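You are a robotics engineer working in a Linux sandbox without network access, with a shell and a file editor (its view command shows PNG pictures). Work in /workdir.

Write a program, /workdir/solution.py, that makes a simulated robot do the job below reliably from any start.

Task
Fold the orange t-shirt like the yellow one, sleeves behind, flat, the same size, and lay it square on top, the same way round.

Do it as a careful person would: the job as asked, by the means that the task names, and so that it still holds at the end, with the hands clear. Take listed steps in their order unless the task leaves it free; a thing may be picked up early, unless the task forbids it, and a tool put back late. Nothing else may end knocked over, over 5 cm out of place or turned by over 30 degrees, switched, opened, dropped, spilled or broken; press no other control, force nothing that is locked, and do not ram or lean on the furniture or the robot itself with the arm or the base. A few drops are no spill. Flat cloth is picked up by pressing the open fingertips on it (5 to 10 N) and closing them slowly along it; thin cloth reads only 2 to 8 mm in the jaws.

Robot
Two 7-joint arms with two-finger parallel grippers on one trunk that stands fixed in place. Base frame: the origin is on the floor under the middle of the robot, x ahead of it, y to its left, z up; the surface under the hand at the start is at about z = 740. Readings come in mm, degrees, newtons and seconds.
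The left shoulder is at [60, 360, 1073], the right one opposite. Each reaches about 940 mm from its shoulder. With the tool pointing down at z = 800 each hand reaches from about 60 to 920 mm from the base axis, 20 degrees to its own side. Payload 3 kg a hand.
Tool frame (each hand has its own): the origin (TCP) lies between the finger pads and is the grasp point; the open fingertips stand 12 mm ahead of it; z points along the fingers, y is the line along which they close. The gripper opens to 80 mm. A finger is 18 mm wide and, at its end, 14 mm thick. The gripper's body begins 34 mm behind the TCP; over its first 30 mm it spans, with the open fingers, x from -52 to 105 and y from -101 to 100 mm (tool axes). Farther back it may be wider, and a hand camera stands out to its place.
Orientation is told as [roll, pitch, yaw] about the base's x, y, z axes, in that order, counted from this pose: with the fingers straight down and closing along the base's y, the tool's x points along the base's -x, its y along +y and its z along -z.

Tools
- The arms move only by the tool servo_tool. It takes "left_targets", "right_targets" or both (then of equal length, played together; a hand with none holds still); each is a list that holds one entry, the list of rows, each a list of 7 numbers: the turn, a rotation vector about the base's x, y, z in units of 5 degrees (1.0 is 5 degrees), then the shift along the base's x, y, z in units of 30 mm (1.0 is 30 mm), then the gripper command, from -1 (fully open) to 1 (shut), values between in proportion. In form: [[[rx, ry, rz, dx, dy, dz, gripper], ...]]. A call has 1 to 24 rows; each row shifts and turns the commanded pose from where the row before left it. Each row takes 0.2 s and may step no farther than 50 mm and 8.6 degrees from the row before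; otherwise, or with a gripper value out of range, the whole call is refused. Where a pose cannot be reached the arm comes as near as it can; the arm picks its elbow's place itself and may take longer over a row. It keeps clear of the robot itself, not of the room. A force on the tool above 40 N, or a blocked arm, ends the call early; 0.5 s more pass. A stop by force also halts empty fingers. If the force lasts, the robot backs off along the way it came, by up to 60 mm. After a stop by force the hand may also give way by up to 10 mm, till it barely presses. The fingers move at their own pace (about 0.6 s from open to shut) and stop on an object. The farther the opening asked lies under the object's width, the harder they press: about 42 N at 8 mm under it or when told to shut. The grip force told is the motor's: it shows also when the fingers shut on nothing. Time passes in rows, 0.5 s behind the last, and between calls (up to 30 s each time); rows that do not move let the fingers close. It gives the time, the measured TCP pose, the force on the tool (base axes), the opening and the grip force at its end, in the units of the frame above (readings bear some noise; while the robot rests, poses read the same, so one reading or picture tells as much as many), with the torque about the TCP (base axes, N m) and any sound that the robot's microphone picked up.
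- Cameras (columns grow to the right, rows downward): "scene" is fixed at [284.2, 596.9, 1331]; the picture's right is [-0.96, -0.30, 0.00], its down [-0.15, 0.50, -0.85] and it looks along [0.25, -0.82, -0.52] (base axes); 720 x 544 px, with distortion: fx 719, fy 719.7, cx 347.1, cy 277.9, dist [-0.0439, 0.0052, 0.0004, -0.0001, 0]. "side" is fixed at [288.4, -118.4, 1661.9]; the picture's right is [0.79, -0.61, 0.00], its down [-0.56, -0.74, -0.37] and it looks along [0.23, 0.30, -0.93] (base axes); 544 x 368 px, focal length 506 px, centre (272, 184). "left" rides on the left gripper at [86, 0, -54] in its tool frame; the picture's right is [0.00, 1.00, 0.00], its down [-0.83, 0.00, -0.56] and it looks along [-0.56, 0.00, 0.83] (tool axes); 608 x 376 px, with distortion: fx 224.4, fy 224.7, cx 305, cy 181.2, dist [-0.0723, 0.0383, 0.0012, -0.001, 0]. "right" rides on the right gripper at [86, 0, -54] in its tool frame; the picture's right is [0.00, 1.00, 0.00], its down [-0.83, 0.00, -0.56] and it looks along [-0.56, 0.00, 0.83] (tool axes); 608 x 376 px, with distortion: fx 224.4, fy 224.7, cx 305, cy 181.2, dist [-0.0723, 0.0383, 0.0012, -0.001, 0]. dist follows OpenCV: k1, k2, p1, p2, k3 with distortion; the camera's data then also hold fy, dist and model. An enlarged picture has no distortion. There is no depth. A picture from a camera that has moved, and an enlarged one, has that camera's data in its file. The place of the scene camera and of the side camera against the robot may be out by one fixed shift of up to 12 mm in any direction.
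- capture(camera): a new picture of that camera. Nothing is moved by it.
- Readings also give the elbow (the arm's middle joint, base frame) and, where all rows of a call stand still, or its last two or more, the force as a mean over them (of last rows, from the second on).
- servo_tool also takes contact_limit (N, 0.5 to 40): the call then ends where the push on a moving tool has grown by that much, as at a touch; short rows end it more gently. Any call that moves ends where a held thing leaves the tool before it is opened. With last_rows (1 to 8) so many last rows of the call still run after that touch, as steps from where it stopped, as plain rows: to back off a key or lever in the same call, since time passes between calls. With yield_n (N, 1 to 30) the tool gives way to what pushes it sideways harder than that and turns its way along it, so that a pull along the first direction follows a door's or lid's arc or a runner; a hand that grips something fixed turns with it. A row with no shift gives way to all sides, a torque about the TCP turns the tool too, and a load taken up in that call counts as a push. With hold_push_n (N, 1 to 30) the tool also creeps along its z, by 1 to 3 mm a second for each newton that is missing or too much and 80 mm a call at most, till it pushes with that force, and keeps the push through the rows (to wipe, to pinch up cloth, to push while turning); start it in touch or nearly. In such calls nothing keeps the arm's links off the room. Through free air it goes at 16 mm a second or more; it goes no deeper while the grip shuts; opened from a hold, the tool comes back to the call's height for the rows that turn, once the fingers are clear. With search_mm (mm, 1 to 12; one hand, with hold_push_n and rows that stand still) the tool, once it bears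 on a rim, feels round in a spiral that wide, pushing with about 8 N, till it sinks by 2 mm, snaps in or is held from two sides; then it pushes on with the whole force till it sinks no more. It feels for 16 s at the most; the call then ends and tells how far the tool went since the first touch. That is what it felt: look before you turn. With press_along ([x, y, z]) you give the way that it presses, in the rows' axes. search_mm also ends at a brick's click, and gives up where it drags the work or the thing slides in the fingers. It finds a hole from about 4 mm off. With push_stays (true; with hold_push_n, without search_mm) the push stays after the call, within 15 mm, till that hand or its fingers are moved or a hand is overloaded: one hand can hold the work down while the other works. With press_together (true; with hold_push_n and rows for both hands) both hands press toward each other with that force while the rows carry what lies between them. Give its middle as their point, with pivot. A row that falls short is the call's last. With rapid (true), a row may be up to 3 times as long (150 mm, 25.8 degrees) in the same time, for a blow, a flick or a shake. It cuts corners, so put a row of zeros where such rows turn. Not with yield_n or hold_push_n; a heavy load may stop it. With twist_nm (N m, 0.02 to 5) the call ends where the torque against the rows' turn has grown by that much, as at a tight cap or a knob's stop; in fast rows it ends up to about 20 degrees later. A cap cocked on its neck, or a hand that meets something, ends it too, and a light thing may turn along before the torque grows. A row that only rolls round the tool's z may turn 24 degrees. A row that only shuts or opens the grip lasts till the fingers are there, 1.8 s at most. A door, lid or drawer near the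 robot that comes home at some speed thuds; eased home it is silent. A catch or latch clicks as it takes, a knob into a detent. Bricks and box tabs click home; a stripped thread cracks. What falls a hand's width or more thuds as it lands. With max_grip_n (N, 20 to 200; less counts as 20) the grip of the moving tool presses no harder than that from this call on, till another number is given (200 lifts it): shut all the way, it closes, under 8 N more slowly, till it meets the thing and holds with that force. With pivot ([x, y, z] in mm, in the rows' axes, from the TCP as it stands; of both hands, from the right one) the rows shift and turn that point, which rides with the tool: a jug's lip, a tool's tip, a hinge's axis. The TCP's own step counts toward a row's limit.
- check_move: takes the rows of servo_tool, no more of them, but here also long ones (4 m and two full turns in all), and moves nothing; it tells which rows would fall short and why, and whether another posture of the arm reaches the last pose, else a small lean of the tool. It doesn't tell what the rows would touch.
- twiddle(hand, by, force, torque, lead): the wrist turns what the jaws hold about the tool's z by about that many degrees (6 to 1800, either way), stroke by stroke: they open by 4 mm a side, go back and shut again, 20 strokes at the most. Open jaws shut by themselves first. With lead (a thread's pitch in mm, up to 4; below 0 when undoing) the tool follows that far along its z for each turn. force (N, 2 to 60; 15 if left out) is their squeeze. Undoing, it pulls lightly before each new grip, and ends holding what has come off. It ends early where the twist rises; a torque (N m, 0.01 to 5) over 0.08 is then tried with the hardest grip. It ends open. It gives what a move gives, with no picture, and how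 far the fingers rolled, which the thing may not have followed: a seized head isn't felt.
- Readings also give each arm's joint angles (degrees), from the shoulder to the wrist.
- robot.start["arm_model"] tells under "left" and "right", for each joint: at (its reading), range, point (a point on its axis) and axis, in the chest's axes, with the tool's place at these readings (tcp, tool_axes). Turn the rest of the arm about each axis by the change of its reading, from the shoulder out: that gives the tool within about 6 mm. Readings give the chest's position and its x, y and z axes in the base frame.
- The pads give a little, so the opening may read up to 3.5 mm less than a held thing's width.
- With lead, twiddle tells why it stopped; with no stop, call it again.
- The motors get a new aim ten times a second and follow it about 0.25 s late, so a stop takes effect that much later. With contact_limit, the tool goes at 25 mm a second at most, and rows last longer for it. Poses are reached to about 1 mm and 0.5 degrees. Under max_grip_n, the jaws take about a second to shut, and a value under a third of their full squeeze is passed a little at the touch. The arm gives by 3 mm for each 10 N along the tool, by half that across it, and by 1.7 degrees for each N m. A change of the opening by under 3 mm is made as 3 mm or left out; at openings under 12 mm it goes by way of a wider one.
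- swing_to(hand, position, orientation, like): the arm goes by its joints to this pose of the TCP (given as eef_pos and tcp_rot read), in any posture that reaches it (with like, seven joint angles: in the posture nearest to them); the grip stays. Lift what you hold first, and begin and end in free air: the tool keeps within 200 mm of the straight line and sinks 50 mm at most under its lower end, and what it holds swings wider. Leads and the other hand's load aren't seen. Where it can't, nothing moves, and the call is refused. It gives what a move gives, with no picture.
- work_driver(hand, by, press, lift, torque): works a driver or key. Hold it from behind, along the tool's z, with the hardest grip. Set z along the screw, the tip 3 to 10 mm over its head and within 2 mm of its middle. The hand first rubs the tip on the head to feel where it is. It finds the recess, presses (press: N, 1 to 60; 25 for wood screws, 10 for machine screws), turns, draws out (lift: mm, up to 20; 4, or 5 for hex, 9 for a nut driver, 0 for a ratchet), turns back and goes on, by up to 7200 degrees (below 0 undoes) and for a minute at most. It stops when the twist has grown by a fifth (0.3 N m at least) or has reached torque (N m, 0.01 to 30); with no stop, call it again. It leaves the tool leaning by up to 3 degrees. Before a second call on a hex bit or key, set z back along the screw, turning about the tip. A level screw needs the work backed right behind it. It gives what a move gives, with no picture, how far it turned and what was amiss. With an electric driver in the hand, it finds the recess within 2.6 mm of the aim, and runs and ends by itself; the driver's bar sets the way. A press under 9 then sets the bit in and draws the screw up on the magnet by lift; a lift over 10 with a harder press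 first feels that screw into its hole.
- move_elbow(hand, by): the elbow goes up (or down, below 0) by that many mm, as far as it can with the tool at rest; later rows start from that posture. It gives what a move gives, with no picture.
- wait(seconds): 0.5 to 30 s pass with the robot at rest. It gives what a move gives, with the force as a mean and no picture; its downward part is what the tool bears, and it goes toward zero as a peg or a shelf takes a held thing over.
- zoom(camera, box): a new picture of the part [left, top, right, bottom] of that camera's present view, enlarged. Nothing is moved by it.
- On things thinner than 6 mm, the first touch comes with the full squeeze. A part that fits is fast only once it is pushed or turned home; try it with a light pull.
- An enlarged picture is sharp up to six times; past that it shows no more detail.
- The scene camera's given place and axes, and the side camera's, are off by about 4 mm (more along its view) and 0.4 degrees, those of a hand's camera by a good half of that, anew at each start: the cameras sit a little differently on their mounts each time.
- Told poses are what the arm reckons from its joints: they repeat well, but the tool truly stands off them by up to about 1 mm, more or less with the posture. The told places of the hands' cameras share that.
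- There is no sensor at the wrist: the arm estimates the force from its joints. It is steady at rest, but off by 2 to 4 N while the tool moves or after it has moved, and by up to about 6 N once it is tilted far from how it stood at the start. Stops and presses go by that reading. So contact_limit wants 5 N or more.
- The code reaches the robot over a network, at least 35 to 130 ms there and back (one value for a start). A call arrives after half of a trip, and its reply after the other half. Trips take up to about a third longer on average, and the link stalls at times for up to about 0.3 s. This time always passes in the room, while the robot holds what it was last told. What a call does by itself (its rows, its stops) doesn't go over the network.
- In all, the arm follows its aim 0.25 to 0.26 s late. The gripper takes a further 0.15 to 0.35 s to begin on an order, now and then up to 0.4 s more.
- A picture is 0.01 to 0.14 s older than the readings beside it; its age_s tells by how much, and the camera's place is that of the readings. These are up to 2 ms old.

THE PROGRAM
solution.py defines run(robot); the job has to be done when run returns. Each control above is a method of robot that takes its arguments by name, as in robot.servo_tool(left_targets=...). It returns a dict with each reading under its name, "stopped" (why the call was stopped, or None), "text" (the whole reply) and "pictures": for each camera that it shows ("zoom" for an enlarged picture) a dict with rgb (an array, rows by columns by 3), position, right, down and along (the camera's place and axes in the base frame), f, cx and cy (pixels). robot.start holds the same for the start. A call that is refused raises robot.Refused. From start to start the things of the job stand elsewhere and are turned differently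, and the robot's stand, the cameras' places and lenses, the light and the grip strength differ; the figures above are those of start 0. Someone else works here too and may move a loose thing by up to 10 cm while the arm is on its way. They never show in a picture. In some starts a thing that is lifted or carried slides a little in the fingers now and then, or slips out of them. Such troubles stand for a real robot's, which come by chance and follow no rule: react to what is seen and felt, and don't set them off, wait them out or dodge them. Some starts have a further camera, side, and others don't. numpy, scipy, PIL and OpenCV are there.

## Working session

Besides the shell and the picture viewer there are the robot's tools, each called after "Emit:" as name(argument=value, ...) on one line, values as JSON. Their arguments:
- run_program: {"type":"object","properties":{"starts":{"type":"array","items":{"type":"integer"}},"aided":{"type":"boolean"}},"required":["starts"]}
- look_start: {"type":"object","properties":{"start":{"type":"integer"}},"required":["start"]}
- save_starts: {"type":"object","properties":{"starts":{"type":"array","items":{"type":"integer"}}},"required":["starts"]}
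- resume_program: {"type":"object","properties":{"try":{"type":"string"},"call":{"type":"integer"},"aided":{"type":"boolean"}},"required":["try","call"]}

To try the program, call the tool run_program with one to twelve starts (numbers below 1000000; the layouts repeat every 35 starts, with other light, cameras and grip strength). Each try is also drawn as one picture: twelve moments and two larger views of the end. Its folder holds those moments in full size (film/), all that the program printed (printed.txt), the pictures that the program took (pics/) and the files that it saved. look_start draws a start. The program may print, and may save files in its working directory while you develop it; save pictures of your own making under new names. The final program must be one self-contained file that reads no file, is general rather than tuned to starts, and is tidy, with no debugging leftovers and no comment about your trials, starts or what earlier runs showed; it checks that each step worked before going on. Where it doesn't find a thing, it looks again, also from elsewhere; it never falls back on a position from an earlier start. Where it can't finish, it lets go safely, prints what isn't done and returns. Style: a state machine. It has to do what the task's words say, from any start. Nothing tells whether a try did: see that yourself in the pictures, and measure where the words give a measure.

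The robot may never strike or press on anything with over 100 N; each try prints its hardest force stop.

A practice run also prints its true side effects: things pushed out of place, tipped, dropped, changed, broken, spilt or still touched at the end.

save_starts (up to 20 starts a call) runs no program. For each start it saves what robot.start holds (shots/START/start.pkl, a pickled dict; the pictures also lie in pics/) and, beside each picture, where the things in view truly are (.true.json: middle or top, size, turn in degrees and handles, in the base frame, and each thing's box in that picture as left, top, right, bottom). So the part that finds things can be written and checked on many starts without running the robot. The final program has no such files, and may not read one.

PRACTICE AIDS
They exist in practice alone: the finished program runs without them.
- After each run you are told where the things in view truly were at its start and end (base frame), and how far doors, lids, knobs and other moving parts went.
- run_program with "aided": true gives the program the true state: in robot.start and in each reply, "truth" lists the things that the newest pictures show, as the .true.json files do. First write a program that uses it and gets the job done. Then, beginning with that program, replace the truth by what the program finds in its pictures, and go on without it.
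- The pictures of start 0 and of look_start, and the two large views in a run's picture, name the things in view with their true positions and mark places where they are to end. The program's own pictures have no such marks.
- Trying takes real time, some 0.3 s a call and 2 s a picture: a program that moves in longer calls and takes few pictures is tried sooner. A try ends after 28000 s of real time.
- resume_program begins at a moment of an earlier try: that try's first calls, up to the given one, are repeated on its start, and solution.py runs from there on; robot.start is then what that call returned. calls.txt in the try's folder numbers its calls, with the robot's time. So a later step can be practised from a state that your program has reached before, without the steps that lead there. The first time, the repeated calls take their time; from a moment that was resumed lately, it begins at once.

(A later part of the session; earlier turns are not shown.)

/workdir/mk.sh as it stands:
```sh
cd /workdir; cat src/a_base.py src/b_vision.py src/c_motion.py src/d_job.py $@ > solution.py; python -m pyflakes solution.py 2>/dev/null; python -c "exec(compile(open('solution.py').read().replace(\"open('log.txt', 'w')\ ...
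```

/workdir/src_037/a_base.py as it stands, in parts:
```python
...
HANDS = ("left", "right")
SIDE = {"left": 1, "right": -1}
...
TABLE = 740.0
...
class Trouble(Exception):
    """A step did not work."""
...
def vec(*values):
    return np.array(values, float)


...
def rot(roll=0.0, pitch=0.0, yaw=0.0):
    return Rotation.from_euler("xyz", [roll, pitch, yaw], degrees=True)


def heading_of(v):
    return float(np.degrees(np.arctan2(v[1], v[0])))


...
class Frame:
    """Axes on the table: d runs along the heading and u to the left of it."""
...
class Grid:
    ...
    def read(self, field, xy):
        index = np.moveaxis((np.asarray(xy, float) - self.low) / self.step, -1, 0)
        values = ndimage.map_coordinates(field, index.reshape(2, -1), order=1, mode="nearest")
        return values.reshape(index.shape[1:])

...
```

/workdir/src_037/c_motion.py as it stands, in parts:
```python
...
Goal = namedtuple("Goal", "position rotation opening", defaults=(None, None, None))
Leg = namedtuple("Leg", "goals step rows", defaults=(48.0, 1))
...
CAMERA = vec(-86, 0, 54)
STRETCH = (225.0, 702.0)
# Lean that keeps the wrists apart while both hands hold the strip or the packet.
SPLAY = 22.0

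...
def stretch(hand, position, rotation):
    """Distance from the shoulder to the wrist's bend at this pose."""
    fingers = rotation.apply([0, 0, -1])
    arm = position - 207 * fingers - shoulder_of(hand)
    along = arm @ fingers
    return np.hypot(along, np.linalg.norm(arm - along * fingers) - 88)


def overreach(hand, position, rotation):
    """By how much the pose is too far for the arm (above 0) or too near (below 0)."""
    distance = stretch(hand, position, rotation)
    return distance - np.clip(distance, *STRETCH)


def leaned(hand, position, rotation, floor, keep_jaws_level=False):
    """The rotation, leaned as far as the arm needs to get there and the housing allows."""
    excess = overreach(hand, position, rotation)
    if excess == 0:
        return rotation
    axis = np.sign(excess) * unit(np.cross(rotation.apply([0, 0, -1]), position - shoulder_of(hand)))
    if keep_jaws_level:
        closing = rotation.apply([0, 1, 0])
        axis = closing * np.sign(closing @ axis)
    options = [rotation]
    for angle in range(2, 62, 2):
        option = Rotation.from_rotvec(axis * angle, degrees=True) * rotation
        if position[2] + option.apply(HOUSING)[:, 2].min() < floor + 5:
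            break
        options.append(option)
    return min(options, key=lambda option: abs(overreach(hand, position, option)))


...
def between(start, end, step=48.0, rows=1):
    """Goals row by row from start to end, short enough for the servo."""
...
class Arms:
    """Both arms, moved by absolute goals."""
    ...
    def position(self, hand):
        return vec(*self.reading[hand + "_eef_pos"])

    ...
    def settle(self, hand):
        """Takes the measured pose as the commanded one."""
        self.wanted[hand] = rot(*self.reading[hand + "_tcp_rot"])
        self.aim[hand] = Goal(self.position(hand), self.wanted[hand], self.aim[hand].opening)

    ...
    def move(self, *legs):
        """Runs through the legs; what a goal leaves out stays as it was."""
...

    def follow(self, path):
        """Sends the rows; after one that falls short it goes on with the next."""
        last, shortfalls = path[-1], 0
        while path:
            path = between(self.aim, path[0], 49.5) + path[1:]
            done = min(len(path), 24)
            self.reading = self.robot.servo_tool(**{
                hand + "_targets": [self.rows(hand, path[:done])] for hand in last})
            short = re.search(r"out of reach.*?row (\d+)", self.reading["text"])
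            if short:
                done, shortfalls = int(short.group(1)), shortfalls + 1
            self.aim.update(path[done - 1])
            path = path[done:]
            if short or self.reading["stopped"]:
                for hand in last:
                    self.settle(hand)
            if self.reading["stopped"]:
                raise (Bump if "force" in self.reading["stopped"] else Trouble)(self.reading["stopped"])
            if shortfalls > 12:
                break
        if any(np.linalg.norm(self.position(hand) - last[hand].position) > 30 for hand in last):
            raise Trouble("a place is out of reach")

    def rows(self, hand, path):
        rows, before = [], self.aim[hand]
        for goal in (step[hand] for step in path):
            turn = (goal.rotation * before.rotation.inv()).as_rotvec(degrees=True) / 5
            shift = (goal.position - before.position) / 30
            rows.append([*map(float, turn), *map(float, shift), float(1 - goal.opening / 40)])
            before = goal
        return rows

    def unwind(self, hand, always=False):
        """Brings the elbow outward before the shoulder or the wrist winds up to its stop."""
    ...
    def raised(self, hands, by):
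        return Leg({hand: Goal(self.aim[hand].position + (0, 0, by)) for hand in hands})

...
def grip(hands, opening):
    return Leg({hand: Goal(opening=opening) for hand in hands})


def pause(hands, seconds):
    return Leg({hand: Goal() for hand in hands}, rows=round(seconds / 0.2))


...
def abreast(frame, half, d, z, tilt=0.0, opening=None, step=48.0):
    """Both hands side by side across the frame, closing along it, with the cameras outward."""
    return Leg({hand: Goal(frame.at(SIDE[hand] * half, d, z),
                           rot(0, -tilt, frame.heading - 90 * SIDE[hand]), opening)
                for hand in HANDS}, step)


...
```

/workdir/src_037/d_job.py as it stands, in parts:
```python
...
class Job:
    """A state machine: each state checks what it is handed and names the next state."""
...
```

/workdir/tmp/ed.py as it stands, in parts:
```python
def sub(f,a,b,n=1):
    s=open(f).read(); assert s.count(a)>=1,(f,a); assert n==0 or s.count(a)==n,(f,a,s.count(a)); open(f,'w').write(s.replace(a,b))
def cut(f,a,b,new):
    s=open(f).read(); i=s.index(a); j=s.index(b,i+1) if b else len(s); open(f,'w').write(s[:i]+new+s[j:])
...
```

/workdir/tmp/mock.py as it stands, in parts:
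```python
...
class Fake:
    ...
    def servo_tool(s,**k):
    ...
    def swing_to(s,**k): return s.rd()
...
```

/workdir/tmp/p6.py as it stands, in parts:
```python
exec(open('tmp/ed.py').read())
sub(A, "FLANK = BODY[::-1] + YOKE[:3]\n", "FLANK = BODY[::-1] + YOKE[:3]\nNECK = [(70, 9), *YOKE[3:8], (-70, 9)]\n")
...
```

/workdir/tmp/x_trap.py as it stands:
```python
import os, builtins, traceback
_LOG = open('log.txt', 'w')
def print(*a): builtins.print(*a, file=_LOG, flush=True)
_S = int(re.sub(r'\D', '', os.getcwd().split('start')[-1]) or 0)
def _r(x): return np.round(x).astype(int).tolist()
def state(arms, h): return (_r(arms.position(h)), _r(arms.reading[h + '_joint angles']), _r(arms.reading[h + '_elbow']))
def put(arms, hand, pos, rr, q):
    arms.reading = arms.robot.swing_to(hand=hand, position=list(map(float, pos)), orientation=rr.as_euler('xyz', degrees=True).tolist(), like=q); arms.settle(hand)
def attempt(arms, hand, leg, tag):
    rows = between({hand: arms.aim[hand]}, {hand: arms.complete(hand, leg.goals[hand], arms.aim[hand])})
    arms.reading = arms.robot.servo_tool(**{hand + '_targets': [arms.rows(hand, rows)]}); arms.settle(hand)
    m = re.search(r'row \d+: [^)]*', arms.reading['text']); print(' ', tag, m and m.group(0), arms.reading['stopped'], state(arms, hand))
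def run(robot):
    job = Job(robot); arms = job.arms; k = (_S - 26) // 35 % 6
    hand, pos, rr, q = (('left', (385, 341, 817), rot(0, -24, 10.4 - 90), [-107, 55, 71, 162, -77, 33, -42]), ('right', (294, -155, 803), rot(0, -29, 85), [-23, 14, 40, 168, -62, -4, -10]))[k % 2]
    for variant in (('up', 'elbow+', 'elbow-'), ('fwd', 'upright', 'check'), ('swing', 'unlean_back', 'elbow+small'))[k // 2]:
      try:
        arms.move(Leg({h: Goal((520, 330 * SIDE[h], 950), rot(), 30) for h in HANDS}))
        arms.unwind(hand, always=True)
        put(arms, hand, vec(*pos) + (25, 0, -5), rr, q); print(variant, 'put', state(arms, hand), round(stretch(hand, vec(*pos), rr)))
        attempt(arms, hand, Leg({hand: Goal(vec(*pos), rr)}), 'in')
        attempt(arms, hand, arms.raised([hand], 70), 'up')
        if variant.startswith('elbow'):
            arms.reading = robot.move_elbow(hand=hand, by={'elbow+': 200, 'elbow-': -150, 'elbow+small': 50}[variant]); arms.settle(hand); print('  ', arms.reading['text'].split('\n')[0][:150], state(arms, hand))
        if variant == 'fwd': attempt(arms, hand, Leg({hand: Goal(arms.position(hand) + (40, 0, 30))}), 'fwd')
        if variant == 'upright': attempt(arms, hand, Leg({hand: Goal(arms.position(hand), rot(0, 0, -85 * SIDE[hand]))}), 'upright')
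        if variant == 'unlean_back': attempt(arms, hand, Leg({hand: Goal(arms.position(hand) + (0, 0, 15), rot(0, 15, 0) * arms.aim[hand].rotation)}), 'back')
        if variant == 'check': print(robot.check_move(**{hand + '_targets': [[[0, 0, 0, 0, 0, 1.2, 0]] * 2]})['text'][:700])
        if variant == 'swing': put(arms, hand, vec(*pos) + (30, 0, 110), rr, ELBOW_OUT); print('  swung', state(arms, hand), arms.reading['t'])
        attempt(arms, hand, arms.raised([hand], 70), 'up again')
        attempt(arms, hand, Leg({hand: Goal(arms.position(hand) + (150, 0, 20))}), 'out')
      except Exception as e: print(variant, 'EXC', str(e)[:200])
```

```bash
cd /workdir; for s in 26 96 166 61 131 201; do cut -c1-330 runs/038_start$s/log.txt; echo; done
```

```text
up put ([410, 341, 812], [-101, 56, 68, 158, -74, 31, -44], [80, 648, 1226]) 237
  in None None ([385, 341, 818], [-108, 56, 70, 162, -76, 32, -44], [50, 647, 1228])
  up row 1: the arm would meet the robot's body; short by 35.0 mm and 0.0 degrees None ([385, 341, 817], [-108, 56, 70, 162, -76, 32, -44], [51, 647, 1228])
  up again row 1: the arm would meet the robot's body; short by 35.0 mm and 0.0 degrees None ([385, 341, 817], [-108, 56, 70, 162, -76, 32, -44], [51, 647, 1228])
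  out None None ([535, 340, 838], [-87, 64, 72, 138, -63, 41, -47], [156, 649, 1192])
elbow+ put ([410, 341, 812], [-102, 56, 68, 158, -74, 31, -45], [80, 648, 1226]) 237
  in None None ([385, 341, 817], [-107, 56, 70, 162, -76, 32, -45], [52, 647, 1229])
  up row 1: the arm would meet the robot's body; short by 35.0 mm and 0.0 degrees None ([385, 341, 817], [-107, 56, 70, 162, -76, 32, -45], [52, 647, 1229])
   t: 21.2 ([385, 341, 817], [-107, 56, 70, 162, -76, 32, -45], [52, 647, 1229])
  up again row 1: the arm would meet the robot's body; short by 35.0 mm and 0.0 degrees None ([385, 341, 817], [-107, 56, 70, 162, -76, 32, -45], [52, 647, 1229])
  out None None ([535, 340, 837], [-86, 64, 72, 138, -63, 41, -47], [157, 649, 1191])
elbow- put ([410, 341, 812], [-101, 55, 68, 158, -74, 30, -44], [81, 647, 1228]) 237
  in None None ([385, 341, 817], [-107, 56, 70, 162, -75, 32, -45], [51, 648, 1227])
  up row 1: the arm would meet the robot's body; short by 35.0 mm and 0.0 degrees None ([385, 341, 817], [-107, 56, 70, 162, -75, 32, -45], [51, 648, 1227])
   t: 32.9 ([384, 341, 817], [-117, 82, 71, 162, -89, 58, -41], [-15, 677, 1088])
  up again row 1: the arm would meet the robot's body; short by 26.0 mm and 0.0 degrees None ([384, 341, 826], [-118, 82, 73, 162, -88, 58, -41], [-17, 677, 1093])
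  out None None ([535, 340, 846], [-91, 80, 78, 137, -75, 56, -42], [133, 676, 1111])

fwd put ([410, 341, 812], [-102, 56, 68, 158, -74, 31, -45], [80, 648, 1226]) 237
  in None None ([386, 341, 817], [-107, 56, 70, 162, -76, 32, -44], [52, 647, 1229])
  up row 1: the arm would meet the robot's body; short by 35.0 mm and 0.0 degrees None ([386, 341, 817], [-107, 56, 70, 162, -76, 32, -44], [52, 647, 1228])
  fwd None None ([425, 341, 847], [-106, 57, 77, 158, -67, 36, -46], [63, 647, 1228])
  up again None None ([425, 342, 917], [-115, 61, 94, 160, -56, 46, -48], [18, 643, 1231])
  out None None ([575, 340, 937], [-88, 61, 86, 132, -50, 51, -50], [153, 635, 1223])
upright put ([410, 341, 812], [-101, 55, 68, 158, -74, 30, -44], [81, 646, 1229]) 237
  in None None ([385, 340, 817], [-107, 56, 70, 162, -76, 32, -45], [51, 647, 1228])
  up row 1: the arm would meet the robot's body; short by 35.0 mm and 0.0 degrees None ([385, 341, 817], [-107, 56, 70, 162, -76, 32, -45], [51, 647, 1228])
  upright None None ([385, 342, 817], [-98, 48, 80, 161, -82, 48, -28], [107, 614, 1273])
  up again row 1: the arm would meet the robot's body; short by 28.0 mm and 0.0 degrees None ([385, 341, 824], [-99, 48, 83, 161, -80, 49, -29], [101, 613, 1276])
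  out None None ([535, 341, 844], [-77, 54, 76, 136, -70, 56, -37], [197, 603, 1244])
check put ([410, 341, 812], [-102, 56, 69, 158, -74, 31, -44], [79, 648, 1225]) 237
  in None None ([386, 341, 817], [-107, 54, 70, 162, -75, 30, -45], [56, 643, 1235])
  up row 1: the arm would meet the robot's body; short by 35.0 mm and 0.0 degrees None ([386, 341, 817], [-107, 54, 70, 162, -74, 30, -45], [56, 644, 1235])
left hand would fall short: row 1, 2 (row 1: the arm would meet the robot's body; short by 36.0 mm and 0.0 degrees; another posture of the arm reaches the last pose)
  up again row 1: the arm would meet the robot's body; short by 35.0 mm and 0.0 degrees None ([386, 341, 817], [-107, 54, 70, 162, -74, 30, -45], [56, 644, 1235])
  out None None ([535, 342, 837], [-86, 62, 72, 139, -62, 39, -48], [157, 646, 1197])

swing put ([410, 341, 812], [-102, 56, 68, 158, -74, 31, -44], [79, 648, 1227]) 237
  in None None ([385, 341, 816], [-106, 54, 70, 163, -75, 30, -45], [57, 642, 1238])
  up row 1: the arm would meet the robot's body; short by 35.0 mm and 0.0 degrees None ([386, 341, 816], [-106, 54, 70, 163, -75, 30, -45], [58, 642, 1237])
  swung ([415, 341, 928], [-116, 76, 94, 160, -64, 60, -43], [-1, 669, 1158]) 12.5
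  up again None None ([414, 342, 998], [-118, 78, 108, 158, -53, 67, -42], [-11, 665, 1164])
  out None None ([566, 341, 1017], [-91, 70, 99, 130, -52, 66, -45], [135, 654, 1194])
unlean_back put ([410, 341, 812], [-102, 56, 68, 158, -74, 31, -44], [79, 649, 1224]) 237
  in None None ([385, 342, 816], [-107, 54, 70, 163, -75, 30, -45], [56, 643, 1236])
  up row 1: the arm would meet the robot's body; short by 35.0 mm and 0.0 degrees None ([385, 341, 817], [-107, 54, 70, 163, -75, 30, -45], [56, 643, 1236])
  back None None ([385, 341, 832], [-105, 56, 78, 158, -54, 48, -49], [69, 644, 1234])
  up again None None ([385, 341, 902], [-114, 59, 94, 159, -45, 57, -50], [25, 637, 1243])
  out None None ([535, 341, 922], [-87, 58, 85, 131, -39, 62, -51], [158, 626, 1235])
elbow+small put ([410, 341, 812], [-102, 56, 68, 158, -74, 31, -44], [78, 649, 1224]) 237
  in None None ([386, 341, 817], [-106, 54, 70, 162, -74, 30, -45], [58, 643, 1236])
  up row 1: the arm would meet the robot's body; short by 35.0 mm and 0.0 degrees None ([386, 341, 817], [-106, 54, 70, 162, -74, 30, -45], [58, 643, 1236])
   t: 36.4 ([386, 341, 817], [-106, 54, 70, 162, -74, 30, -45], [58, 643, 1236])
  up again row 1: the arm would meet the robot's body; short by 35.0 mm and 0.0 degrees None ([386, 341, 817], [-106, 54, 70, 162, -74, 30, -45], [58, 643, 1236])
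  out None None ([536, 340, 836], [-86, 62, 72, 138, -62, 39, -48], [160, 644, 1200])

up put ([319, -155, 798], [-12, 24, 20, 168, -52, -27, -29], [260, -373, 1331]) 194
  in None None ([294, -155, 802], [-42, 18, 76, 166, 63, 11, -118], [201, -379, 1367])
  up None None ([294, -155, 873], [-101, 20, 129, 171, 29, 27, -86], [111, -432, 1387])
  up again None None ([294, -155, 943], [-118, 34, 143, 170, 13, 40, -70], [45, -491, 1372])
  out None None ([445, -155, 963], [-106, 9, 126, 143, 26, 52, -87], [124, -382, 1393])
elbow+ put ([319, -156, 798], [-13, 24, 21, 168, -52, -26, -30], [260, -375, 1331]) 194
  in None None ([294, -154, 803], [-42, 18, 76, 166, 64, 12, -118], [200, -377, 1367])
  up None None ([294, -155, 873], [-100, 20, 127, 170, 27, 29, -85], [114, -430, 1387])
   t: 30.8 ([294, -155, 873], [-106, 17, 135, 169, 34, 31, -90], [105, -412, 1392])
  up again None None ([294, -154, 942], [-119, 32, 144, 169, 15, 42, -71], [47, -483, 1375])
  out None None ([445, -155, 963], [-108, 7, 127, 141, 27, 55, -88], [125, -371, 1393])
elbow- put ([319, -155, 798], [-13, 24, 21, 169, -51, -26, -30], [260, -376, 1331]) 194
  in None None ([294, -155, 802], [-43, 19, 76, 166, 62, 10, -118], [205, -386, 1365])
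  up None None ([294, -154, 873], [-100, 20, 128, 170, 28, 30, -86], [114, -429, 1388])
   t: 48.9 ([294, -155, 873], [-83, 50, 89, 168, -44, 35, -37], [170, -592, 1275])
  up again None None ([294, -155, 943], [-94, 59, 106, 167, -37, 50, -35], [123, -624, 1254])
  out None None ([445, -155, 963], [-75, 56, 94, 141, -32, 58, -43], [207, -587, 1256])

fwd put ([319, -155, 798], [-12, 24, 20, 169, -51, -26, -30], [260, -374, 1330]) 194
  in None None ([295, -154, 803], [-56, 33, 64, 170, -30, 5, -52], [235, -485, 1319])
  up None None ([295, -154, 874], [-86, 40, 95, 170, -29, 27, -47], [157, -549, 1321])
  fwd None None ([334, -155, 903], [-87, 44, 99, 164, -27, 36, -48], [153, -564, 1311])
  up again None None ([334, -155, 973], [-96, 51, 114, 162, -23, 49, -44], [111, -592, 1297])
  out None None ([484, -154, 993], [-74, 44, 95, 135, -19, 56, -53], [199, -543, 1305])
upright put ([319, -155, 798], [-11, 24, 19, 168, -52, -27, -29], [261, -372, 1330]) 194
  in None None ([294, -155, 803], [-42, 18, 76, 166, 62, 12, -117], [199, -378, 1368])
  up None None ([293, -155, 873], [-102, 20, 129, 171, 28, 27, -85], [110, -432, 1387])
  upright None None ([294, -155, 872], [-120, 16, 156, 171, -14, 27, -35], [82, -388, 1398])
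  up again None None ([293, -155, 943], [-113, 33, 150, 168, -22, 46, -28], [54, -480, 1377])
  out None None ([444, -155, 963], [-98, 15, 126, 145, -17, 47, -45], [121, -403, 1391])
check put ([319, -155, 798], [-12, 24, 20, 168, -53, -26, -28], [260, -373, 1331]) 194
  in None None ([294, -154, 802], [-42, 19, 76, 166, 64, 10, -119], [204, -382, 1365])
  up None None ([294, -154, 872], [-100, 20, 127, 169, 28, 29, -86], [115, -429, 1387])
every row is in reach
  up again None None ([294, -155, 943], [-117, 33, 141, 169, 12, 42, -70], [52, -491, 1372])
  out None None ([444, -155, 962], [-104, 8, 123, 142, 26, 54, -87], [127, -377, 1392])

swing put ([318, -155, 798], [-13, 24, 21, 168, -52, -26, -29], [261, -376, 1330]) 194
  in None None ([294, -154, 803], [-42, 18, 76, 166, 63, 11, -118], [201, -380, 1367])
  up None None ([294, -155, 873], [-100, 20, 127, 170, 26, 30, -84], [114, -431, 1387])
  swung ([324, -155, 914], [54, -24, -18, 174, 55, 17, -100], [47, -422, 1393]) 18.9
  up again None None ([324, -156, 983], [34, -36, -4, 170, 34, 40, -81], [-37, -433, 1376])
  out None None ([475, -155, 1003], [33, -11, -13, 144, 33, 46, -90], [85, -366, 1399])
unlean_back put ([320, -155, 798], [-14, 24, 22, 168, -52, -26, -30], [261, -378, 1330]) 194
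  in None None ([293, -155, 802], [-42, 18, 76, 166, 62, 11, -117], [201, -379, 1367])
  up None None ([293, -154, 873], [-101, 20, 128, 169, 27, 30, -84], [113, -428, 1388])
  back None None ([293, -155, 887], [-97, 15, 120, 161, 29, 50, -84], [126, -409, 1389])
  up again None None ([294, -155, 957], [-110, 29, 131, 160, 16, 58, -68], [83, -481, 1375])
  out None None ([443, -155, 978], [-98, -5, 113, 131, 35, 78, -90], [144, -310, 1385])
elbow+small put ([319, -155, 798], [-13, 24, 21, 168, -52, -26, -29], [261, -376, 1330]) 194
  in None None ([294, -155, 802], [-42, 18, 76, 166, 63, 11, -118], [202, -380, 1367])
  up None None ([294, -154, 873], [-100, 20, 127, 169, 26, 30, -84], [115, -429, 1388])
   t: 54.3 ([294, -154, 873], [-107, 17, 136, 169, 34, 32, -89], [105, -409, 1393])
  up again None None ([294, -155, 943], [-119, 32, 144, 169, 15, 43, -71], [47, -481, 1376])
  out None None ([445, -155, 964], [-109, 7, 128, 141, 27, 55, -88], [125, -370, 1393])
```

```bash
cd /workdir && cat > tmp/p7.py <<'E'
exec(open('tmp/ed.py').read())
sub(C,'''STRETCH = (225.0, 702.0)
''','''STRETCH = (225.0, 702.0)
ROOMY_STRETCH = (280.0, 702.0)
''')
sub(C,'''def overreach(hand, position, rotation):
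    """By how much the pose is too far for the arm (above 0) or too near (below 0)."""
    distance = stretch(hand, position, rotation)
    return distance - np.clip(distance, *STRETCH)


def leaned(hand, position, rotation, floor, keep_jaws_level=False):
    """The rotation, leaned as far as the arm needs to get there and the housing allows."""
    excess = overreach(hand, position, rotation)
''','''def overreach(hand, position, rotation, limits=STRETCH):
    """By how much the pose is too far for the arm (above 0) or too near (below 0)."""
    distance = stretch(hand, position, rotation)
    return distance - np.clip(distance, *limits)


def leaned(hand, position, rotation, floor, keep_jaws_level=False, limits=STRETCH):
    """The rotation, leaned as far as the arm needs to get there and the housing allows."""
    excess = overreach(hand, position, rotation, limits)
''')
sub(C,'abs(overreach(hand, position, option)))','abs(overreach(hand, position, option, limits)))')
cut(C,'    def follow(self, path):','    def rows(self, hand, path):','''    def follow(self, path):
        """Sends the rows; after one that falls short it goes on with the next."""
        last, shortfalls, cramped = path[-1], 0, 0
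        while path and shortfalls <= 12:
            path = between(self.aim, path[0], 49.5) + path[1:]
            done = min(len(path), 24)
            self.reading = self.robot.servo_tool(**{
                hand + "_targets": [self.rows(hand, path[:done])] for hand in last})
            stopped, text = self.reading["stopped"], self.reading["text"]
            short = re.search(r"out of reach.*?row (\\d+)", text)
            if short:
                done, shortfalls = int(short.group(1)), shortfalls + 1
            self.aim.update(path[done - 1])
            if short or stopped:
                for hand in last:
                    self.settle(hand)
            if stopped:
                raise (Bump if "force" in stopped else Trouble)(stopped)
            if short and "robot's body" in text and cramped < 2:
                path, cramped = self.eased(path[done - 1:]), cramped + 1
            else:
                path = path[done:]
        if any(np.linalg.norm(self.position(hand) - last[hand].position) > 30 for hand in last):
            raise Trouble("a place is out of reach")

    def eased(self, path):
        """The same path, leaned so that a tightly bent arm does not meet itself."""
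        steps = [{hand: goal._replace(rotation=leaned(hand, *goal[:2], self.floor, limits=ROOMY_STRETCH))
                  for hand, goal in step.items()} for step in [{h: self.aim[h] for h in path[0]}, *path]]
        return [row for start, end in zip([self.aim, *steps], steps) for row in between(start, end, 49.5)]

''')
E
cat tmp/ed.py; python tmp/p7.py && grep -n -A3 'def eased' src/c_motion.py && python - <<'E'
import re,glob,pickle
T=[];X=[]
for f in sorted(glob.glob('runs/0[23]*_start*/log.txt')):
    s=open(f).read(); name=int(f.split('start')[1].split('/')[0])
    for m in re.finditer(r'state: (turn_over|carry)\n((?:(?!state:).*\n)*)',s):
        p=re.search(r'pinch call \d+ l(\[.*?\]) F\S+ w\S+ q(\[.*?\]) r(\[.*?\]) F\S+ w\S+ q(\[.*?\])',m[2])
        if not p: continue
        l,ql,r,qr=map(eval,p.groups())
        if m[1]=='turn_over': T.append((name,l[:2],ql,r[:2],qr))
        else:
            k=re.findall(r'pile (\[.*?\]) (\S+)',m[2])
            if k: X.append((name,l[:2],ql,r[:2],qr,eval(k[0][0]),float(k[0][1])))
print(len(T),len(X))
T=[t for t in T if min(t[1][0],t[3][0])<430]; X=[x for x in X if x[5][0]<600]
print(len(T),len(X), sum(-125<t[2][4]<-20 or -125<t[4][4]<-20 for t in T), sum(-125<t[2][4]<-10 or -125<t[4][4]<-10 for t in X))
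pickle.dump((T,X),open('tmp/cases.pkl','wb'))
E
```

```text
def sub(f,a,b,n=1):
    s=open(f).read(); assert s.count(a)>=1,(f,a); assert n==0 or s.count(a)==n,(f,a,s.count(a)); open(f,'w').write(s.replace(a,b))
def cut(f,a,b,new):
    s=open(f).read(); i=s.index(a); j=s.index(b,i+1) if b else len(s); open(f,'w').write(s[:i]+new+s[j:])
A,B,C,D,Z='src/a_base.py','src/b_vision.py','src/c_motion.py','src/d_job.py','src/z_dev.py'
185:    def eased(self, path):
186-        """The same path, leaned so that a tightly bent arm does not meet itself."""
187-        steps = [{hand: goal._replace(rotation=leaned(hand, *goal[:2], self.floor, limits=ROOMY_STRETCH))
188-                  for hand, goal in step.items()} for step in [{h: self.aim[h] for h in path[0]}, *path]]
78 0
62 0 7 0
```

```bash
cd /workdir && python - <<'E'
import re,glob,pickle
T=[];X=[]
for f in sorted(glob.glob('runs/0[23]*_start*/log.txt')):
    s=open(f).read(); name=int(f.split('start')[1].split('/')[0])
    for b in s.split('state: ')[1:]:
        st=b.split('\n')[0]
        p=re.search(r'pinch call \d+ l(\[.*?\]) F\S+ w\S+ q(\[.*?\]) r(\[.*?\]) F\S+ w\S+ q(\[.*?\])',b)
        if not p or st not in('turn_over','carry'): continue
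        l,ql,r,qr=map(eval,p.groups())
        if st=='turn_over': T.append((name,l[:2],ql,r[:2],qr))
        else:
            k=re.findall(r'pile (\[.*?\]) (\S+)',b)
            if k: X.append((name,l[:2],ql,r[:2],qr,eval(k[0][0]),float(k[0][1])))
print(len(T),len(X))
T=[t for t in T if min(t[1][0],t[3][0])<430 and (-125<t[2][4]<-5 or -125<t[4][4]<-5)]; X=[x for x in X if x[5][0]<570 and (x[2][4]<10 or x[4][4]<0)]
print(len(T),len(X)); print(T); print(X)
src='TURNS=%r\nCARRIES=%r\n'%(T,X)+'''
import os, builtins, traceback
_LOG = open('log.txt', 'w')
def print(*a): builtins.print(*a, file=_LOG, flush=True)
_S = int(re.sub(r'\\D', '', os.getcwd().split('start')[-1]) or 0)
def _r(x): return np.round(x).astype(int).tolist()
NOTES = []
_e = Arms.eased
def eased(self, path):
    NOTES.append(('eased', re.search(r'(\\w+) hand out', self.reading['text']).group(1), *[_r(self.reading[h + '_joint angles'])[3:6] for h in HANDS])); return _e(self, path)
Arms.eased = eased
def setup(arms, frame, ql, qr, z):
    arms.floor = TABLE
    arms.move(Leg({h: Goal((520, 330 * SIDE[h], 980), rot(), 30) for h in HANDS}))
    for hand in HANDS: arms.unwind(hand)
    arms.move(abreast(frame, 170, 430 - frame.origin[0], TABLE + 200, 25, 40))
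    for hand, q in zip(HANDS, (ql, qr)):
        g = abreast(frame, 80, 0, TABLE + z + 20, 25).goals[hand]
        rr = leaned(hand, g.position, g.rotation, TABLE)
        arms.reading = arms.robot.swing_to(hand=hand, position=g.position.tolist(), orientation=rr.as_euler('xyz', degrees=True).tolist(), like=q); arms.settle(hand)
    arms.move(abreast(frame, 70, 0, TABLE + z, 25)); NOTES.clear()
    return [_r(arms.reading[h + '_joint angles'])[3:6] for h in HANDS]
def run(robot):
    job = Job(robot); arms = job.arms; k = (_S - 26) // 35 % 12
    for case in (TURNS + CARRIES)[k::12]:
        name, l, ql, r, qr = case[:5]
        frame = Frame((vec(*l) + r) / 2, heading_of(vec(*l) - r) - 90); note = ''
        try: q0 = setup(arms, frame, ql, qr, 19 if len(case) == 5 else 40)
        except Exception as e: print(name, 'setup', str(e)[:80]); continue
        t0 = arms.reading['t']
        try:
            if len(case) == 5:
                radius = 377 / 2
                legs = [abreast(frame, 68, radius * (1 - np.cos(a)), TABLE + 25 + 0.8 * radius * np.sin(a) + 10 * a / np.pi, 38, None, 49) for a in (np.pi / 3, 2 * np.pi / 3)]
                arms.move(*legs, abreast(frame, 68, radius * 1.7, TABLE + 130, 31, None, 49))
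            else:
                target, half, splay, top = Frame(case[5], case[6]), 72, 23.5, 781; high = top + 233
                arms.move(abreast(frame, half, 25, TABLE + 120, splay), abreast(frame, half, 130, high + 25, splay)); arms.floor = top
                arms.move(abreast(target, half, 40, high + 15, splay), abreast(target, half, 80, high - 2, splay), pause(HANDS, 0.6))
                arms.move(abreast(target, half, -84, top + 44, splay, step=30), abreast(target, half, -92, top + 34, splay), grip(HANDS, 30))
                arms.move(arms.raised(HANDS, 70)); arms.floor = TABLE
                arms.move(Leg({"right": Goal(arms.aim["right"].position + (0, -200, 80))}))
        except Trouble as e: note = 'FAIL ' + str(e)[:60]
        print(name, 'turn' if len(case) == 5 else 'carry', [ql[3:6], qr[3:6]], q0, [_r(arms.reading[h + '_joint angles'])[3:6] for h in HANDS], round(arms.reading['t'] - t0, 1), NOTES, note)
'''
open('tmp/x_ease.py','w').write(src)
E
sh mk.sh tmp/x_ease.py
```

```text
88 66
12 16
[(530, [258, 156], [10, 19, 18, 162, -84, 7, 23], [261, 10], [34, 31, 15, 155, -22, -22, -24]), (538, [269, 90], [24, 23, 27, 149, 135, 7, -179], [259, -58], [33, 29, 10, 165, -22, -31, -25]), (565, [265, 144], [48, 18, -12, 169, -34, -10, -18], [264, 5], [4, 45, 53, 155, 34, -29, -82]), (565, [245, 141], [33, 18, 0, 162, -80, 1, 22], [243, 4], [11, 42, 48, 158, 26, -32, -69]), (573, [292, 104], [29, 20, 18, 150, 140, 13, -175], [315, -38], [-1, 36, 38, 157, -7, -17, -62]), (601, [317, -35], [21, 35, 22, 146, -31, -16, -26], [307, -178], [20, 20, 22, 153, 127, 4, -172]), (626, [267, -12], [4, 47, 56, 153, 41, -30, -88], [266, -152], [15, 20, 11, 160, -88, 3, 24]), (635, [267, 152], [39, 17, 1, 171, -11, -10, -42], [262, 13], [13, 40, 45, 156, 23, -29, -64]), (635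, [255, 130], [33, 19, 10, 171, -6, -15, -40], [259, -10], [5, 42, 50, 159, 26, -29, -74]), (688, [488, 147], [-21, 37, 38, 134, 2, 26, -116], [400, 35], [52, 35, -6, 141, -15, -22, 11]), (705, [253, 151], [19, 17, 12, 163, -76, 6, 19], [260, 15], [29, 33, 21, 156, -16, -26, -32]), (731, [275, -12], [4, 44, 53, 153, 36, -26, -86], [263, -153], [24, 19, 3, 160, -87, 0, 27])]
[(492, [439, -225], [46, 48, 11, 105, 0, 7, -23], [476, -372], [-2, 23, -2, 142, 46, 31, -153], [563, 62], -9.6), (530, [478, 175], [16, 26, 9, 139, 72, 17, -136], [480, 18], [4, 42, 31, 129, -14, 3, -51], [468, 396], 0.9), (539, [562, 193], [-24, 40, 36, 130, 0, 17, -92], [544, 37], [16, 43, 23, 117, 14, 8, -66], [475, 462], 10.7), (562, [458, -202], [7, 67, 48, 99, -71, 26, 8], [477, -356], [-14, 24, 12, 144, 46, 23, -144], [567, 60], -9.8), (574, [545, 182], [-22, 37, 36, 133, 6, 14, -94], [529, 28], [19, 41, 21, 120, 25, 7, -75], [474, 459], 10.6), (596, [555, 41], [18, 38, 15, 121, 41, 14, -98], [561, -116], [-35, 57, 50, 123, -52, 22, -43], [509, 315], 0.9), (601, [478, -56], [7, 44, 32, 124, -19, 6, -45], [472, -213], [7, 24, 14, 142, 71, 16, -138], [415, 204], -6.0), (665, [448, 55], [2, 38, 19, 129, -98, -6, 45], [503, -89], [-10, 38, 34, 132, 6, 16, -98], [536, 302], -169.4), (675, [505, 70], [11, 33, 18, 129, -21, 17, -44], [506, -75], [7, 35, 25, 130, 59, 10, -121], [495, 306], -26.6), (749, [557, 125], [-17, 42, 36, 128, -2, 14, -84], [542, -24], [12, 40, 23, 123, 31, 7, -85], [476, 459], 12.5), (700, [502, 71], [3, 35, 25, 134, -11, 7, -50], [515, -80], [6, 34, 24, 129, 50, 14, -118], [544, 299], 11.3), (702, [575, -192], [26, 60, 23, 86, -7, 20, -44], [587, -342], [-8, 33, 6, 125, 39, 32, -133], [567, 62], -9.8), (705, [462, 168], [-10, 30, 36, 143, 63, 3, -127], [478, 14], [-8, 48, 39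, 127, -42, 9, -36], [461, 400], 0.0), (709, [475, 129], [-59, 82, 69, 136, -99, 55, -4], [496, -21], [4, 39, 32, 128, 33, 10, -102], [461, 346], 26.6), (711, [501, 63], [-6, 39, 33, 127, -46, 24, -20], [518, -86], [0, 36, 29, 130, 41, 13, -113], [497, 286], 10.4), (717, [505, 100], [36, 31, -5, 130, 70, 23, -126], [496, -55], [-4, 39, 33, 135, -1, 1, -66], [530, 402], -25.3)]
```

Emit:
run_program(starts=[236,271,306,341,376,411,446,481,516,551,586,621], aided=true)

```text
start 236: the program ran to its end; ended at 35 s after 31 calls; force stops 0; side effects: none; picture: runs/039_start236/film.png
truly, at the start (base frame, mm): orange t-shirt middle [681.0, -41.0, 768.0], its own corners (two of the hem, then the upper outer ends) [[679.0, 2.0, 742.0], [674.0, -68.0, 741.0], [745.0, -13.0, 751.0], [704.0, 34.0, 741.0]], the middle of its top edge [710.0, 18.0, 754.0], 19% lying open; folded yellow t-shirt middle [735.0, 319.0, 771.0], turned -107.0 degrees; folded green t-shirt middle [742.0, 309.0, 750.0], turned -110.0 degrees
truly, at the end (base frame, mm): orange t-shirt middle [681.0, -41.0, 768.0], its own corners (two of the hem, then the upper outer ends) [[679.0, 2.0, 742.0], [674.0, -68.0, 741.0], [745.0, -13.0, 751.0], [704.0, 34.0, 741.0]], the middle of its top edge [710.0, 18.0, 754.0], 19% lying open; folded yellow t-shirt middle [735.0, 319.0, 771.0], turned -107.0 degrees; folded green t-shirt middle [742.0, 309.0, 750.0], turned -110.0 degrees

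start 271: the program ran to its end; ended at 32 s after 13 calls; force stops 1, the hardest at 40 N; side effects: none; picture: runs/039_start271/film.png
truly, at the start (base frame, mm): orange t-shirt middle [681.0, -41.0, 768.0], its own corners (two of the hem, then the upper outer ends) [[679.0, 2.0, 742.0], [674.0, -68.0, 741.0], [745.0, -13.0, 751.0], [704.0, 34.0, 741.0]], the middle of its top edge [710.0, 18.0, 754.0], 19% lying open; folded yellow t-shirt middle [735.0, 319.0, 771.0], turned -107.0 degrees; folded green t-shirt middle [742.0, 309.0, 750.0], turned -110.0 degrees
truly, at the end (base frame, mm): orange t-shirt middle [681.0, -41.0, 768.0], its own corners (two of the hem, then the upper outer ends) [[679.0, 2.0, 742.0], [674.0, -68.0, 741.0], [745.0, -13.0, 751.0], [704.0, 34.0, 741.0]], the middle of its top edge [710.0, 18.0, 754.0], 19% lying open; folded yellow t-shirt middle [735.0, 319.0, 771.0], turned -107.0 degrees; folded green t-shirt middle [742.0, 309.0, 750.0], turned -110.0 degrees

start 306: the program ran to its end; ended at 35 s after 16 calls; force stops 0; side effects: none; picture: runs/039_start306/film.png
truly, at the start (base frame, mm): orange t-shirt middle [681.0, -41.0, 768.0], its own corners (two of the hem, then the upper outer ends) [[679.0, 2.0, 742.0], [674.0, -68.0, 741.0], [745.0, -13.0, 751.0], [704.0, 34.0, 741.0]], the middle of its top edge [710.0, 18.0, 754.0], 19% lying open; folded yellow t-shirt middle [735.0, 319.0, 771.0], turned -107.0 degrees; folded green t-shirt middle [742.0, 309.0, 750.0], turned -110.0 degrees
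truly, at the end (base frame, mm): orange t-shirt middle [681.0, -41.0, 768.0], its own corners (two of the hem, then the upper outer ends) [[679.0, 2.0, 742.0], [674.0, -68.0, 741.0], [745.0, -13.0, 751.0], [704.0, 34.0, 741.0]], the middle of its top edge [710.0, 18.0, 754.0], 19% lying open; folded yellow t-shirt middle [735.0, 319.0, 771.0], turned -107.0 degrees; folded green t-shirt middle [742.0, 309.0, 750.0], turned -110.0 degrees

start 341: the program ran to its end; ended at 38 s after 16 calls; force stops 0; side effects: none; picture: runs/039_start341/film.png
truly, at the start (base frame, mm): orange t-shirt middle [681.0, -41.0, 768.0], its own corners (two of the hem, then the upper outer ends) [[679.0, 2.0, 742.0], [674.0, -68.0, 741.0], [745.0, -13.0, 751.0], [704.0, 34.0, 741.0]], the middle of its top edge [710.0, 18.0, 754.0], 19% lying open; folded yellow t-shirt middle [735.0, 319.0, 771.0], turned -107.0 degrees; folded green t-shirt middle [742.0, 309.0, 750.0], turned -110.0 degrees
truly, at the end (base frame, mm): orange t-shirt middle [681.0, -41.0, 768.0], its own corners (two of the hem, then the upper outer ends) [[679.0, 2.0, 742.0], [674.0, -68.0, 741.0], [745.0, -13.0, 751.0], [704.0, 34.0, 741.0]], the middle of its top edge [710.0, 18.0, 754.0], 19% lying open; folded yellow t-shirt middle [735.0, 319.0, 771.0], turned -107.0 degrees; folded green t-shirt middle [742.0, 309.0, 750.0], turned -110.0 degrees

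start 376: the program ran to its end; ended at 34 s after 27 calls; force stops 0; side effects: none; picture: runs/039_start376/film.png
truly, at the start (base frame, mm): orange t-shirt middle [681.0, -41.0, 768.0], its own corners (two of the hem, then the upper outer ends) [[679.0, 2.0, 742.0], [674.0, -68.0, 741.0], [745.0, -13.0, 751.0], [704.0, 34.0, 741.0]], the middle of its top edge [710.0, 18.0, 754.0], 19% lying open; folded yellow t-shirt middle [735.0, 319.0, 771.0], turned -107.0 degrees; folded green t-shirt middle [742.0, 309.0, 750.0], turned -110.0 degrees
truly, at the end (base frame, mm): orange t-shirt middle [681.0, -41.0, 768.0], its own corners (two of the hem, then the upper outer ends) [[679.0, 2.0, 742.0], [674.0, -68.0, 741.0], [745.0, -13.0, 751.0], [704.0, 34.0, 741.0]], the middle of its top edge [710.0, 18.0, 754.0], 19% lying open; folded yellow t-shirt middle [735.0, 319.0, 771.0], turned -107.0 degrees; folded green t-shirt middle [742.0, 309.0, 750.0], turned -110.0 degrees

start 411: the program ran to its end; ended at 33 s after 26 calls; force stops 0; side effects: none; picture: runs/039_start411/film.png
truly, at the start (base frame, mm): orange t-shirt middle [681.0, -41.0, 768.0], its own corners (two of the hem, then the upper outer ends) [[679.0, 2.0, 742.0], [674.0, -68.0, 741.0], [745.0, -13.0, 751.0], [704.0, 34.0, 741.0]], the middle of its top edge [710.0, 18.0, 754.0], 19% lying open; folded yellow t-shirt middle [735.0, 319.0, 771.0], turned -107.0 degrees; folded green t-shirt middle [742.0, 309.0, 750.0], turned -110.0 degrees
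truly, at the end (base frame, mm): orange t-shirt middle [681.0, -41.0, 768.0], its own corners (two of the hem, then the upper outer ends) [[679.0, 2.0, 742.0], [674.0, -68.0, 741.0], [745.0, -13.0, 751.0], [704.0, 34.0, 741.0]], the middle of its top edge [710.0, 18.0, 754.0], 19% lying open; folded yellow t-shirt middle [735.0, 319.0, 771.0], turned -107.0 degrees; folded green t-shirt middle [742.0, 309.0, 750.0], turned -110.0 degrees

start 446: the program ran to its end; ended at 44 s after 44 calls; force stops 0; side effects: none; picture: runs/039_start446/film.png
truly, at the start (base frame, mm): orange t-shirt middle [681.0, -41.0, 768.0], its own corners (two of the hem, then the upper outer ends) [[679.0, 2.0, 742.0], [674.0, -68.0, 741.0], [745.0, -13.0, 751.0], [704.0, 34.0, 741.0]], the middle of its top edge [710.0, 18.0, 754.0], 19% lying open; folded yellow t-shirt middle [735.0, 319.0, 771.0], turned -107.0 degrees; folded green t-shirt middle [742.0, 309.0, 750.0], turned -110.0 degrees
truly, at the end (base frame, mm): orange t-shirt middle [681.0, -41.0, 768.0], its own corners (two of the hem, then the upper outer ends) [[679.0, 2.0, 742.0], [674.0, -68.0, 741.0], [745.0, -13.0, 751.0], [704.0, 34.0, 741.0]], the middle of its top edge [710.0, 18.0, 754.0], 19% lying open; folded yellow t-shirt middle [735.0, 319.0, 771.0], turned -107.0 degrees; folded green t-shirt middle [742.0, 309.0, 750.0], turned -110.0 degrees

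start 481: the program ran to its end; ended at 66 s after 26 calls; force stops 0; side effects: none; picture: runs/039_start481/film.png
truly, at the start (base frame, mm): orange t-shirt middle [681.0, -41.0, 768.0], its own corners (two of the hem, then the upper outer ends) [[679.0, 2.0, 742.0], [674.0, -68.0, 741.0], [745.0, -13.0, 751.0], [704.0, 34.0, 741.0]], the middle of its top edge [710.0, 18.0, 754.0], 19% lying open; folded yellow t-shirt middle [735.0, 319.0, 771.0], turned -107.0 degrees
truly, at the end (base frame, mm): orange t-shirt middle [681.0, -41.0, 768.0], its own corners (two of the hem, then the upper outer ends) [[679.0, 2.0, 742.0], [674.0, -68.0, 741.0], [745.0, -13.0, 751.0], [704.0, 34.0, 741.0]], the middle of its top edge [710.0, 18.0, 754.0], 19% lying open; folded yellow t-shirt middle [735.0, 319.0, 771.0], turned -107.0 degrees; folded green t-shirt middle [742.0, 309.0, 750.0], turned -110.0 degrees

start 516: the program ran to its end; ended at 66 s after 26 calls; force stops 0; side effects: none; picture: runs/039_start516/film.png
truly, at the start (base frame, mm): orange t-shirt middle [681.0, -41.0, 768.0], its own corners (two of the hem, then the upper outer ends) [[679.0, 2.0, 742.0], [674.0, -68.0, 741.0], [745.0, -13.0, 751.0], [704.0, 34.0, 741.0]], the middle of its top edge [710.0, 18.0, 754.0], 19% lying open; folded yellow t-shirt middle [735.0, 319.0, 771.0], turned -107.0 degrees; folded green t-shirt middle [742.0, 309.0, 750.0], turned -110.0 degrees
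truly, at the end (base frame, mm): orange t-shirt middle [681.0, -41.0, 768.0], its own corners (two of the hem, then the upper outer ends) [[679.0, 2.0, 742.0], [674.0, -68.0, 741.0], [745.0, -13.0, 751.0], [704.0, 34.0, 741.0]], the middle of its top edge [710.0, 18.0, 754.0], 19% lying open; folded yellow t-shirt middle [735.0, 319.0, 771.0], turned -107.0 degrees; folded green t-shirt middle [742.0, 309.0, 750.0], turned -110.0 degrees

start 551: the program ran to its end; ended at 44 s after 41 calls; force stops 0; side effects: none; picture: runs/039_start551/film.png
truly, at the start (base frame, mm): orange t-shirt middle [681.0, -41.0, 768.0], its own corners (two of the hem, then the upper outer ends) [[679.0, 2.0, 742.0], [674.0, -68.0, 741.0], [745.0, -13.0, 751.0], [704.0, 34.0, 741.0]], the middle of its top edge [710.0, 18.0, 754.0], 19% lying open; folded yellow t-shirt middle [735.0, 319.0, 771.0], turned -107.0 degrees; folded green t-shirt middle [742.0, 309.0, 750.0], turned -110.0 degrees
truly, at the end (base frame, mm): orange t-shirt middle [681.0, -41.0, 768.0], its own corners (two of the hem, then the upper outer ends) [[679.0, 2.0, 742.0], [674.0, -68.0, 741.0], [745.0, -13.0, 751.0], [704.0, 34.0, 741.0]], the middle of its top edge [710.0, 18.0, 754.0], 19% lying open; folded yellow t-shirt middle [735.0, 319.0, 771.0], turned -107.0 degrees; folded green t-shirt middle [742.0, 309.0, 750.0], turned -110.0 degrees

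start 586: the program ran to its end; ended at 36 s after 16 calls; force stops 0; side effects: none; picture: runs/039_start586/film.png
truly, at the start (base frame, mm): orange t-shirt middle [681.0, -41.0, 768.0], its own corners (two of the hem, then the upper outer ends) [[679.0, 2.0, 742.0], [674.0, -68.0, 741.0], [745.0, -13.0, 751.0], [704.0, 34.0, 741.0]], the middle of its top edge [710.0, 18.0, 754.0], 19% lying open; folded yellow t-shirt middle [735.0, 319.0, 771.0], turned -107.0 degrees; folded green t-shirt middle [742.0, 309.0, 750.0], turned -110.0 degrees
truly, at the end (base frame, mm): orange t-shirt middle [681.0, -41.0, 768.0], its own corners (two of the hem, then the upper outer ends) [[679.0, 2.0, 742.0], [674.0, -68.0, 741.0], [745.0, -13.0, 751.0], [704.0, 34.0, 741.0]], the middle of its top edge [710.0, 18.0, 754.0], 19% lying open; folded yellow t-shirt middle [735.0, 319.0, 771.0], turned -107.0 degrees; folded green t-shirt middle [742.0, 309.0, 750.0], turned -110.0 degrees

start 621: the program ran to its end; ended at 43 s after 17 calls; force stops 0; side effects: none; picture: runs/039_start621/film.png
truly, at the start (base frame, mm): orange t-shirt middle [681.0, -41.0, 768.0], its own corners (two of the hem, then the upper outer ends) [[679.0, 2.0, 742.0], [674.0, -68.0, 741.0], [745.0, -13.0, 751.0], [704.0, 34.0, 741.0]], the middle of its top edge [710.0, 18.0, 754.0], 19% lying open; folded yellow t-shirt middle [735.0, 319.0, 771.0], turned -107.0 degrees; folded green t-shirt middle [742.0, 309.0, 750.0], turned -110.0 degrees
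truly, at the end (base frame, mm): orange t-shirt middle [681.0, -41.0, 768.0], its own corners (two of the hem, then the upper outer ends) [[679.0, 2.0, 742.0], [674.0, -68.0, 741.0], [745.0, -13.0, 751.0], [704.0, 34.0, 741.0]], the middle of its top edge [710.0, 18.0, 754.0], 19% lying open; folded yellow t-shirt middle [735.0, 319.0, 771.0], turned -107.0 degrees; folded green t-shirt middle [742.0, 309.0, 750.0], turned -110.0 degrees
```

```bash
cd /workdir; cat runs/039_*/log.txt | sort -k2,2 | sed 's/, / /g' | cut -c1-300
```

```text
530 carry [[139 72 17] [129 -14 3]] [[140 72 20] [130 -16 4]] [[161 27 43] [134 -9 20]] 11.3 [] 
539 carry [[130 0 17] [117 14 8]] [[132 1 18] [118 15 8]] [[158 39 46] [120 13 29]] 13.3 [] 
574 carry [[133 6 14] [120 25 7]] [[134 7 16] [121 27 8]] [[158 38 46] [121 19 29]] 11.2 [] 
596 carry [[121 41 14] [123 -52 22]] [[122 41 14] [125 -48 22]] [[159 38 39] [138 -39 28]] 11.3 [] 
665 carry [[129 -98 -6] [132 6 16]] [[129 -107 -3] [133 10 18]] [[139 -38 27] [108 19 39]] 5.0 [] FAIL stopped in row 7 (left hand): the force on the tool passed i
675 carry [[129 -21 17] [130 59 10]] [[136 -7 5] [132 53 13]] [[148 20 49] [142 12 13]] 11.0 [] 
709 carry [[136 -99 55] [128 33 10]] [[137 -98 44] [130 28 11]] [[170 -30 40] [133 30 39]] 13.3 [] 
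711 carry [[127 -46 24] [130 41 13]] [[134 -41 4] [131 36 15]] [[167 -42 29] [141 40 34]] 11.5 [] 
749 carry [[128 -2 14] [123 31 7]] [[129 4 16] [124 29 8]] [[159 39 45] [120 18 30]] 12.2 [] 
492 setup a place is out of reach
562 setup a place is out of reach
601 setup a place is out of reach
700 setup a place is out of reach
702 setup a place is out of reach
705 setup a place is out of reach
717 setup a place is out of reach
530 turn [[162 -84 7] [155 -22 -22]] [[153 -109 -17] [156 -21 -26]] [[106 -165 -33] [114 -52 31]] 11.4 [] FAIL a place is out of reach
538 turn [[149 135 7] [165 -22 -31]] [[150 133 10] [166 -8 -33]] [[120 41 30] [124 -52 28]] 2.8 [] 
565 turn [[162 -80 1] [158 26 -32]] [[151 -110 -22] [159 23 -31]] [[107 -164 -33] [124 -2 16]] 9.6 [] FAIL a place is out of reach
565 turn [[169 -34 -10] [155 34 -29]] [[161 -77 -17] [156 31 -29]] [[170 -30 -12] [156 30 -28]] 2.1 [] FAIL stopped in row 2 (left hand): the arm was blocked (arm near 
573 turn [[150 140 13] [157 -7 -17]] [[150 139 12] [157 -6 -15]] [[124 53 30] [104 -20 33]] 2.7 [] 
601 turn [[146 -31 -16] [153 127 4]] [[147 -28 -16] [159 109 25]] [[98 -38 35] [119 63 47]] 2.8 [] 
626 turn [[153 41 -30] [160 -88 3]] [[154 37 -28] [153 -108 -15]] [[117 13 20] [107 -164 -33]] 11.4 [] FAIL a place is out of reach
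635 turn [[171 -11 -10] [156 23 -29]] [[164 69 -10] [156 21 -28]] [[127 22 27] [120 -6 18]] 2.6 [] 
635 turn [[171 -6 -15] [159 26 -29]] [[169 38 -16] [159 22 -28]] [[131 17 22] [120 0 20]] 2.6 [] 
688 turn [[134 2 26] [141 -15 -22]] [[134 1 27] [142 -10 -21]] [[55 -4 63] [121 -64 15]] 2.9 [] 
705 turn [[163 -76 6] [156 -16 -26]] [[153 -106 -22] [156 -18 -24]] [[108 -165 -33] [113 -44 29]] 10.4 [] FAIL a place is out of reach
731 turn [[153 36 -26] [160 -87 0]] [[153 36 -24] [156 -96 -18]] [[111 11 24] [106 -165 -33]] 8.1 [] FAIL a place is out of reach
```

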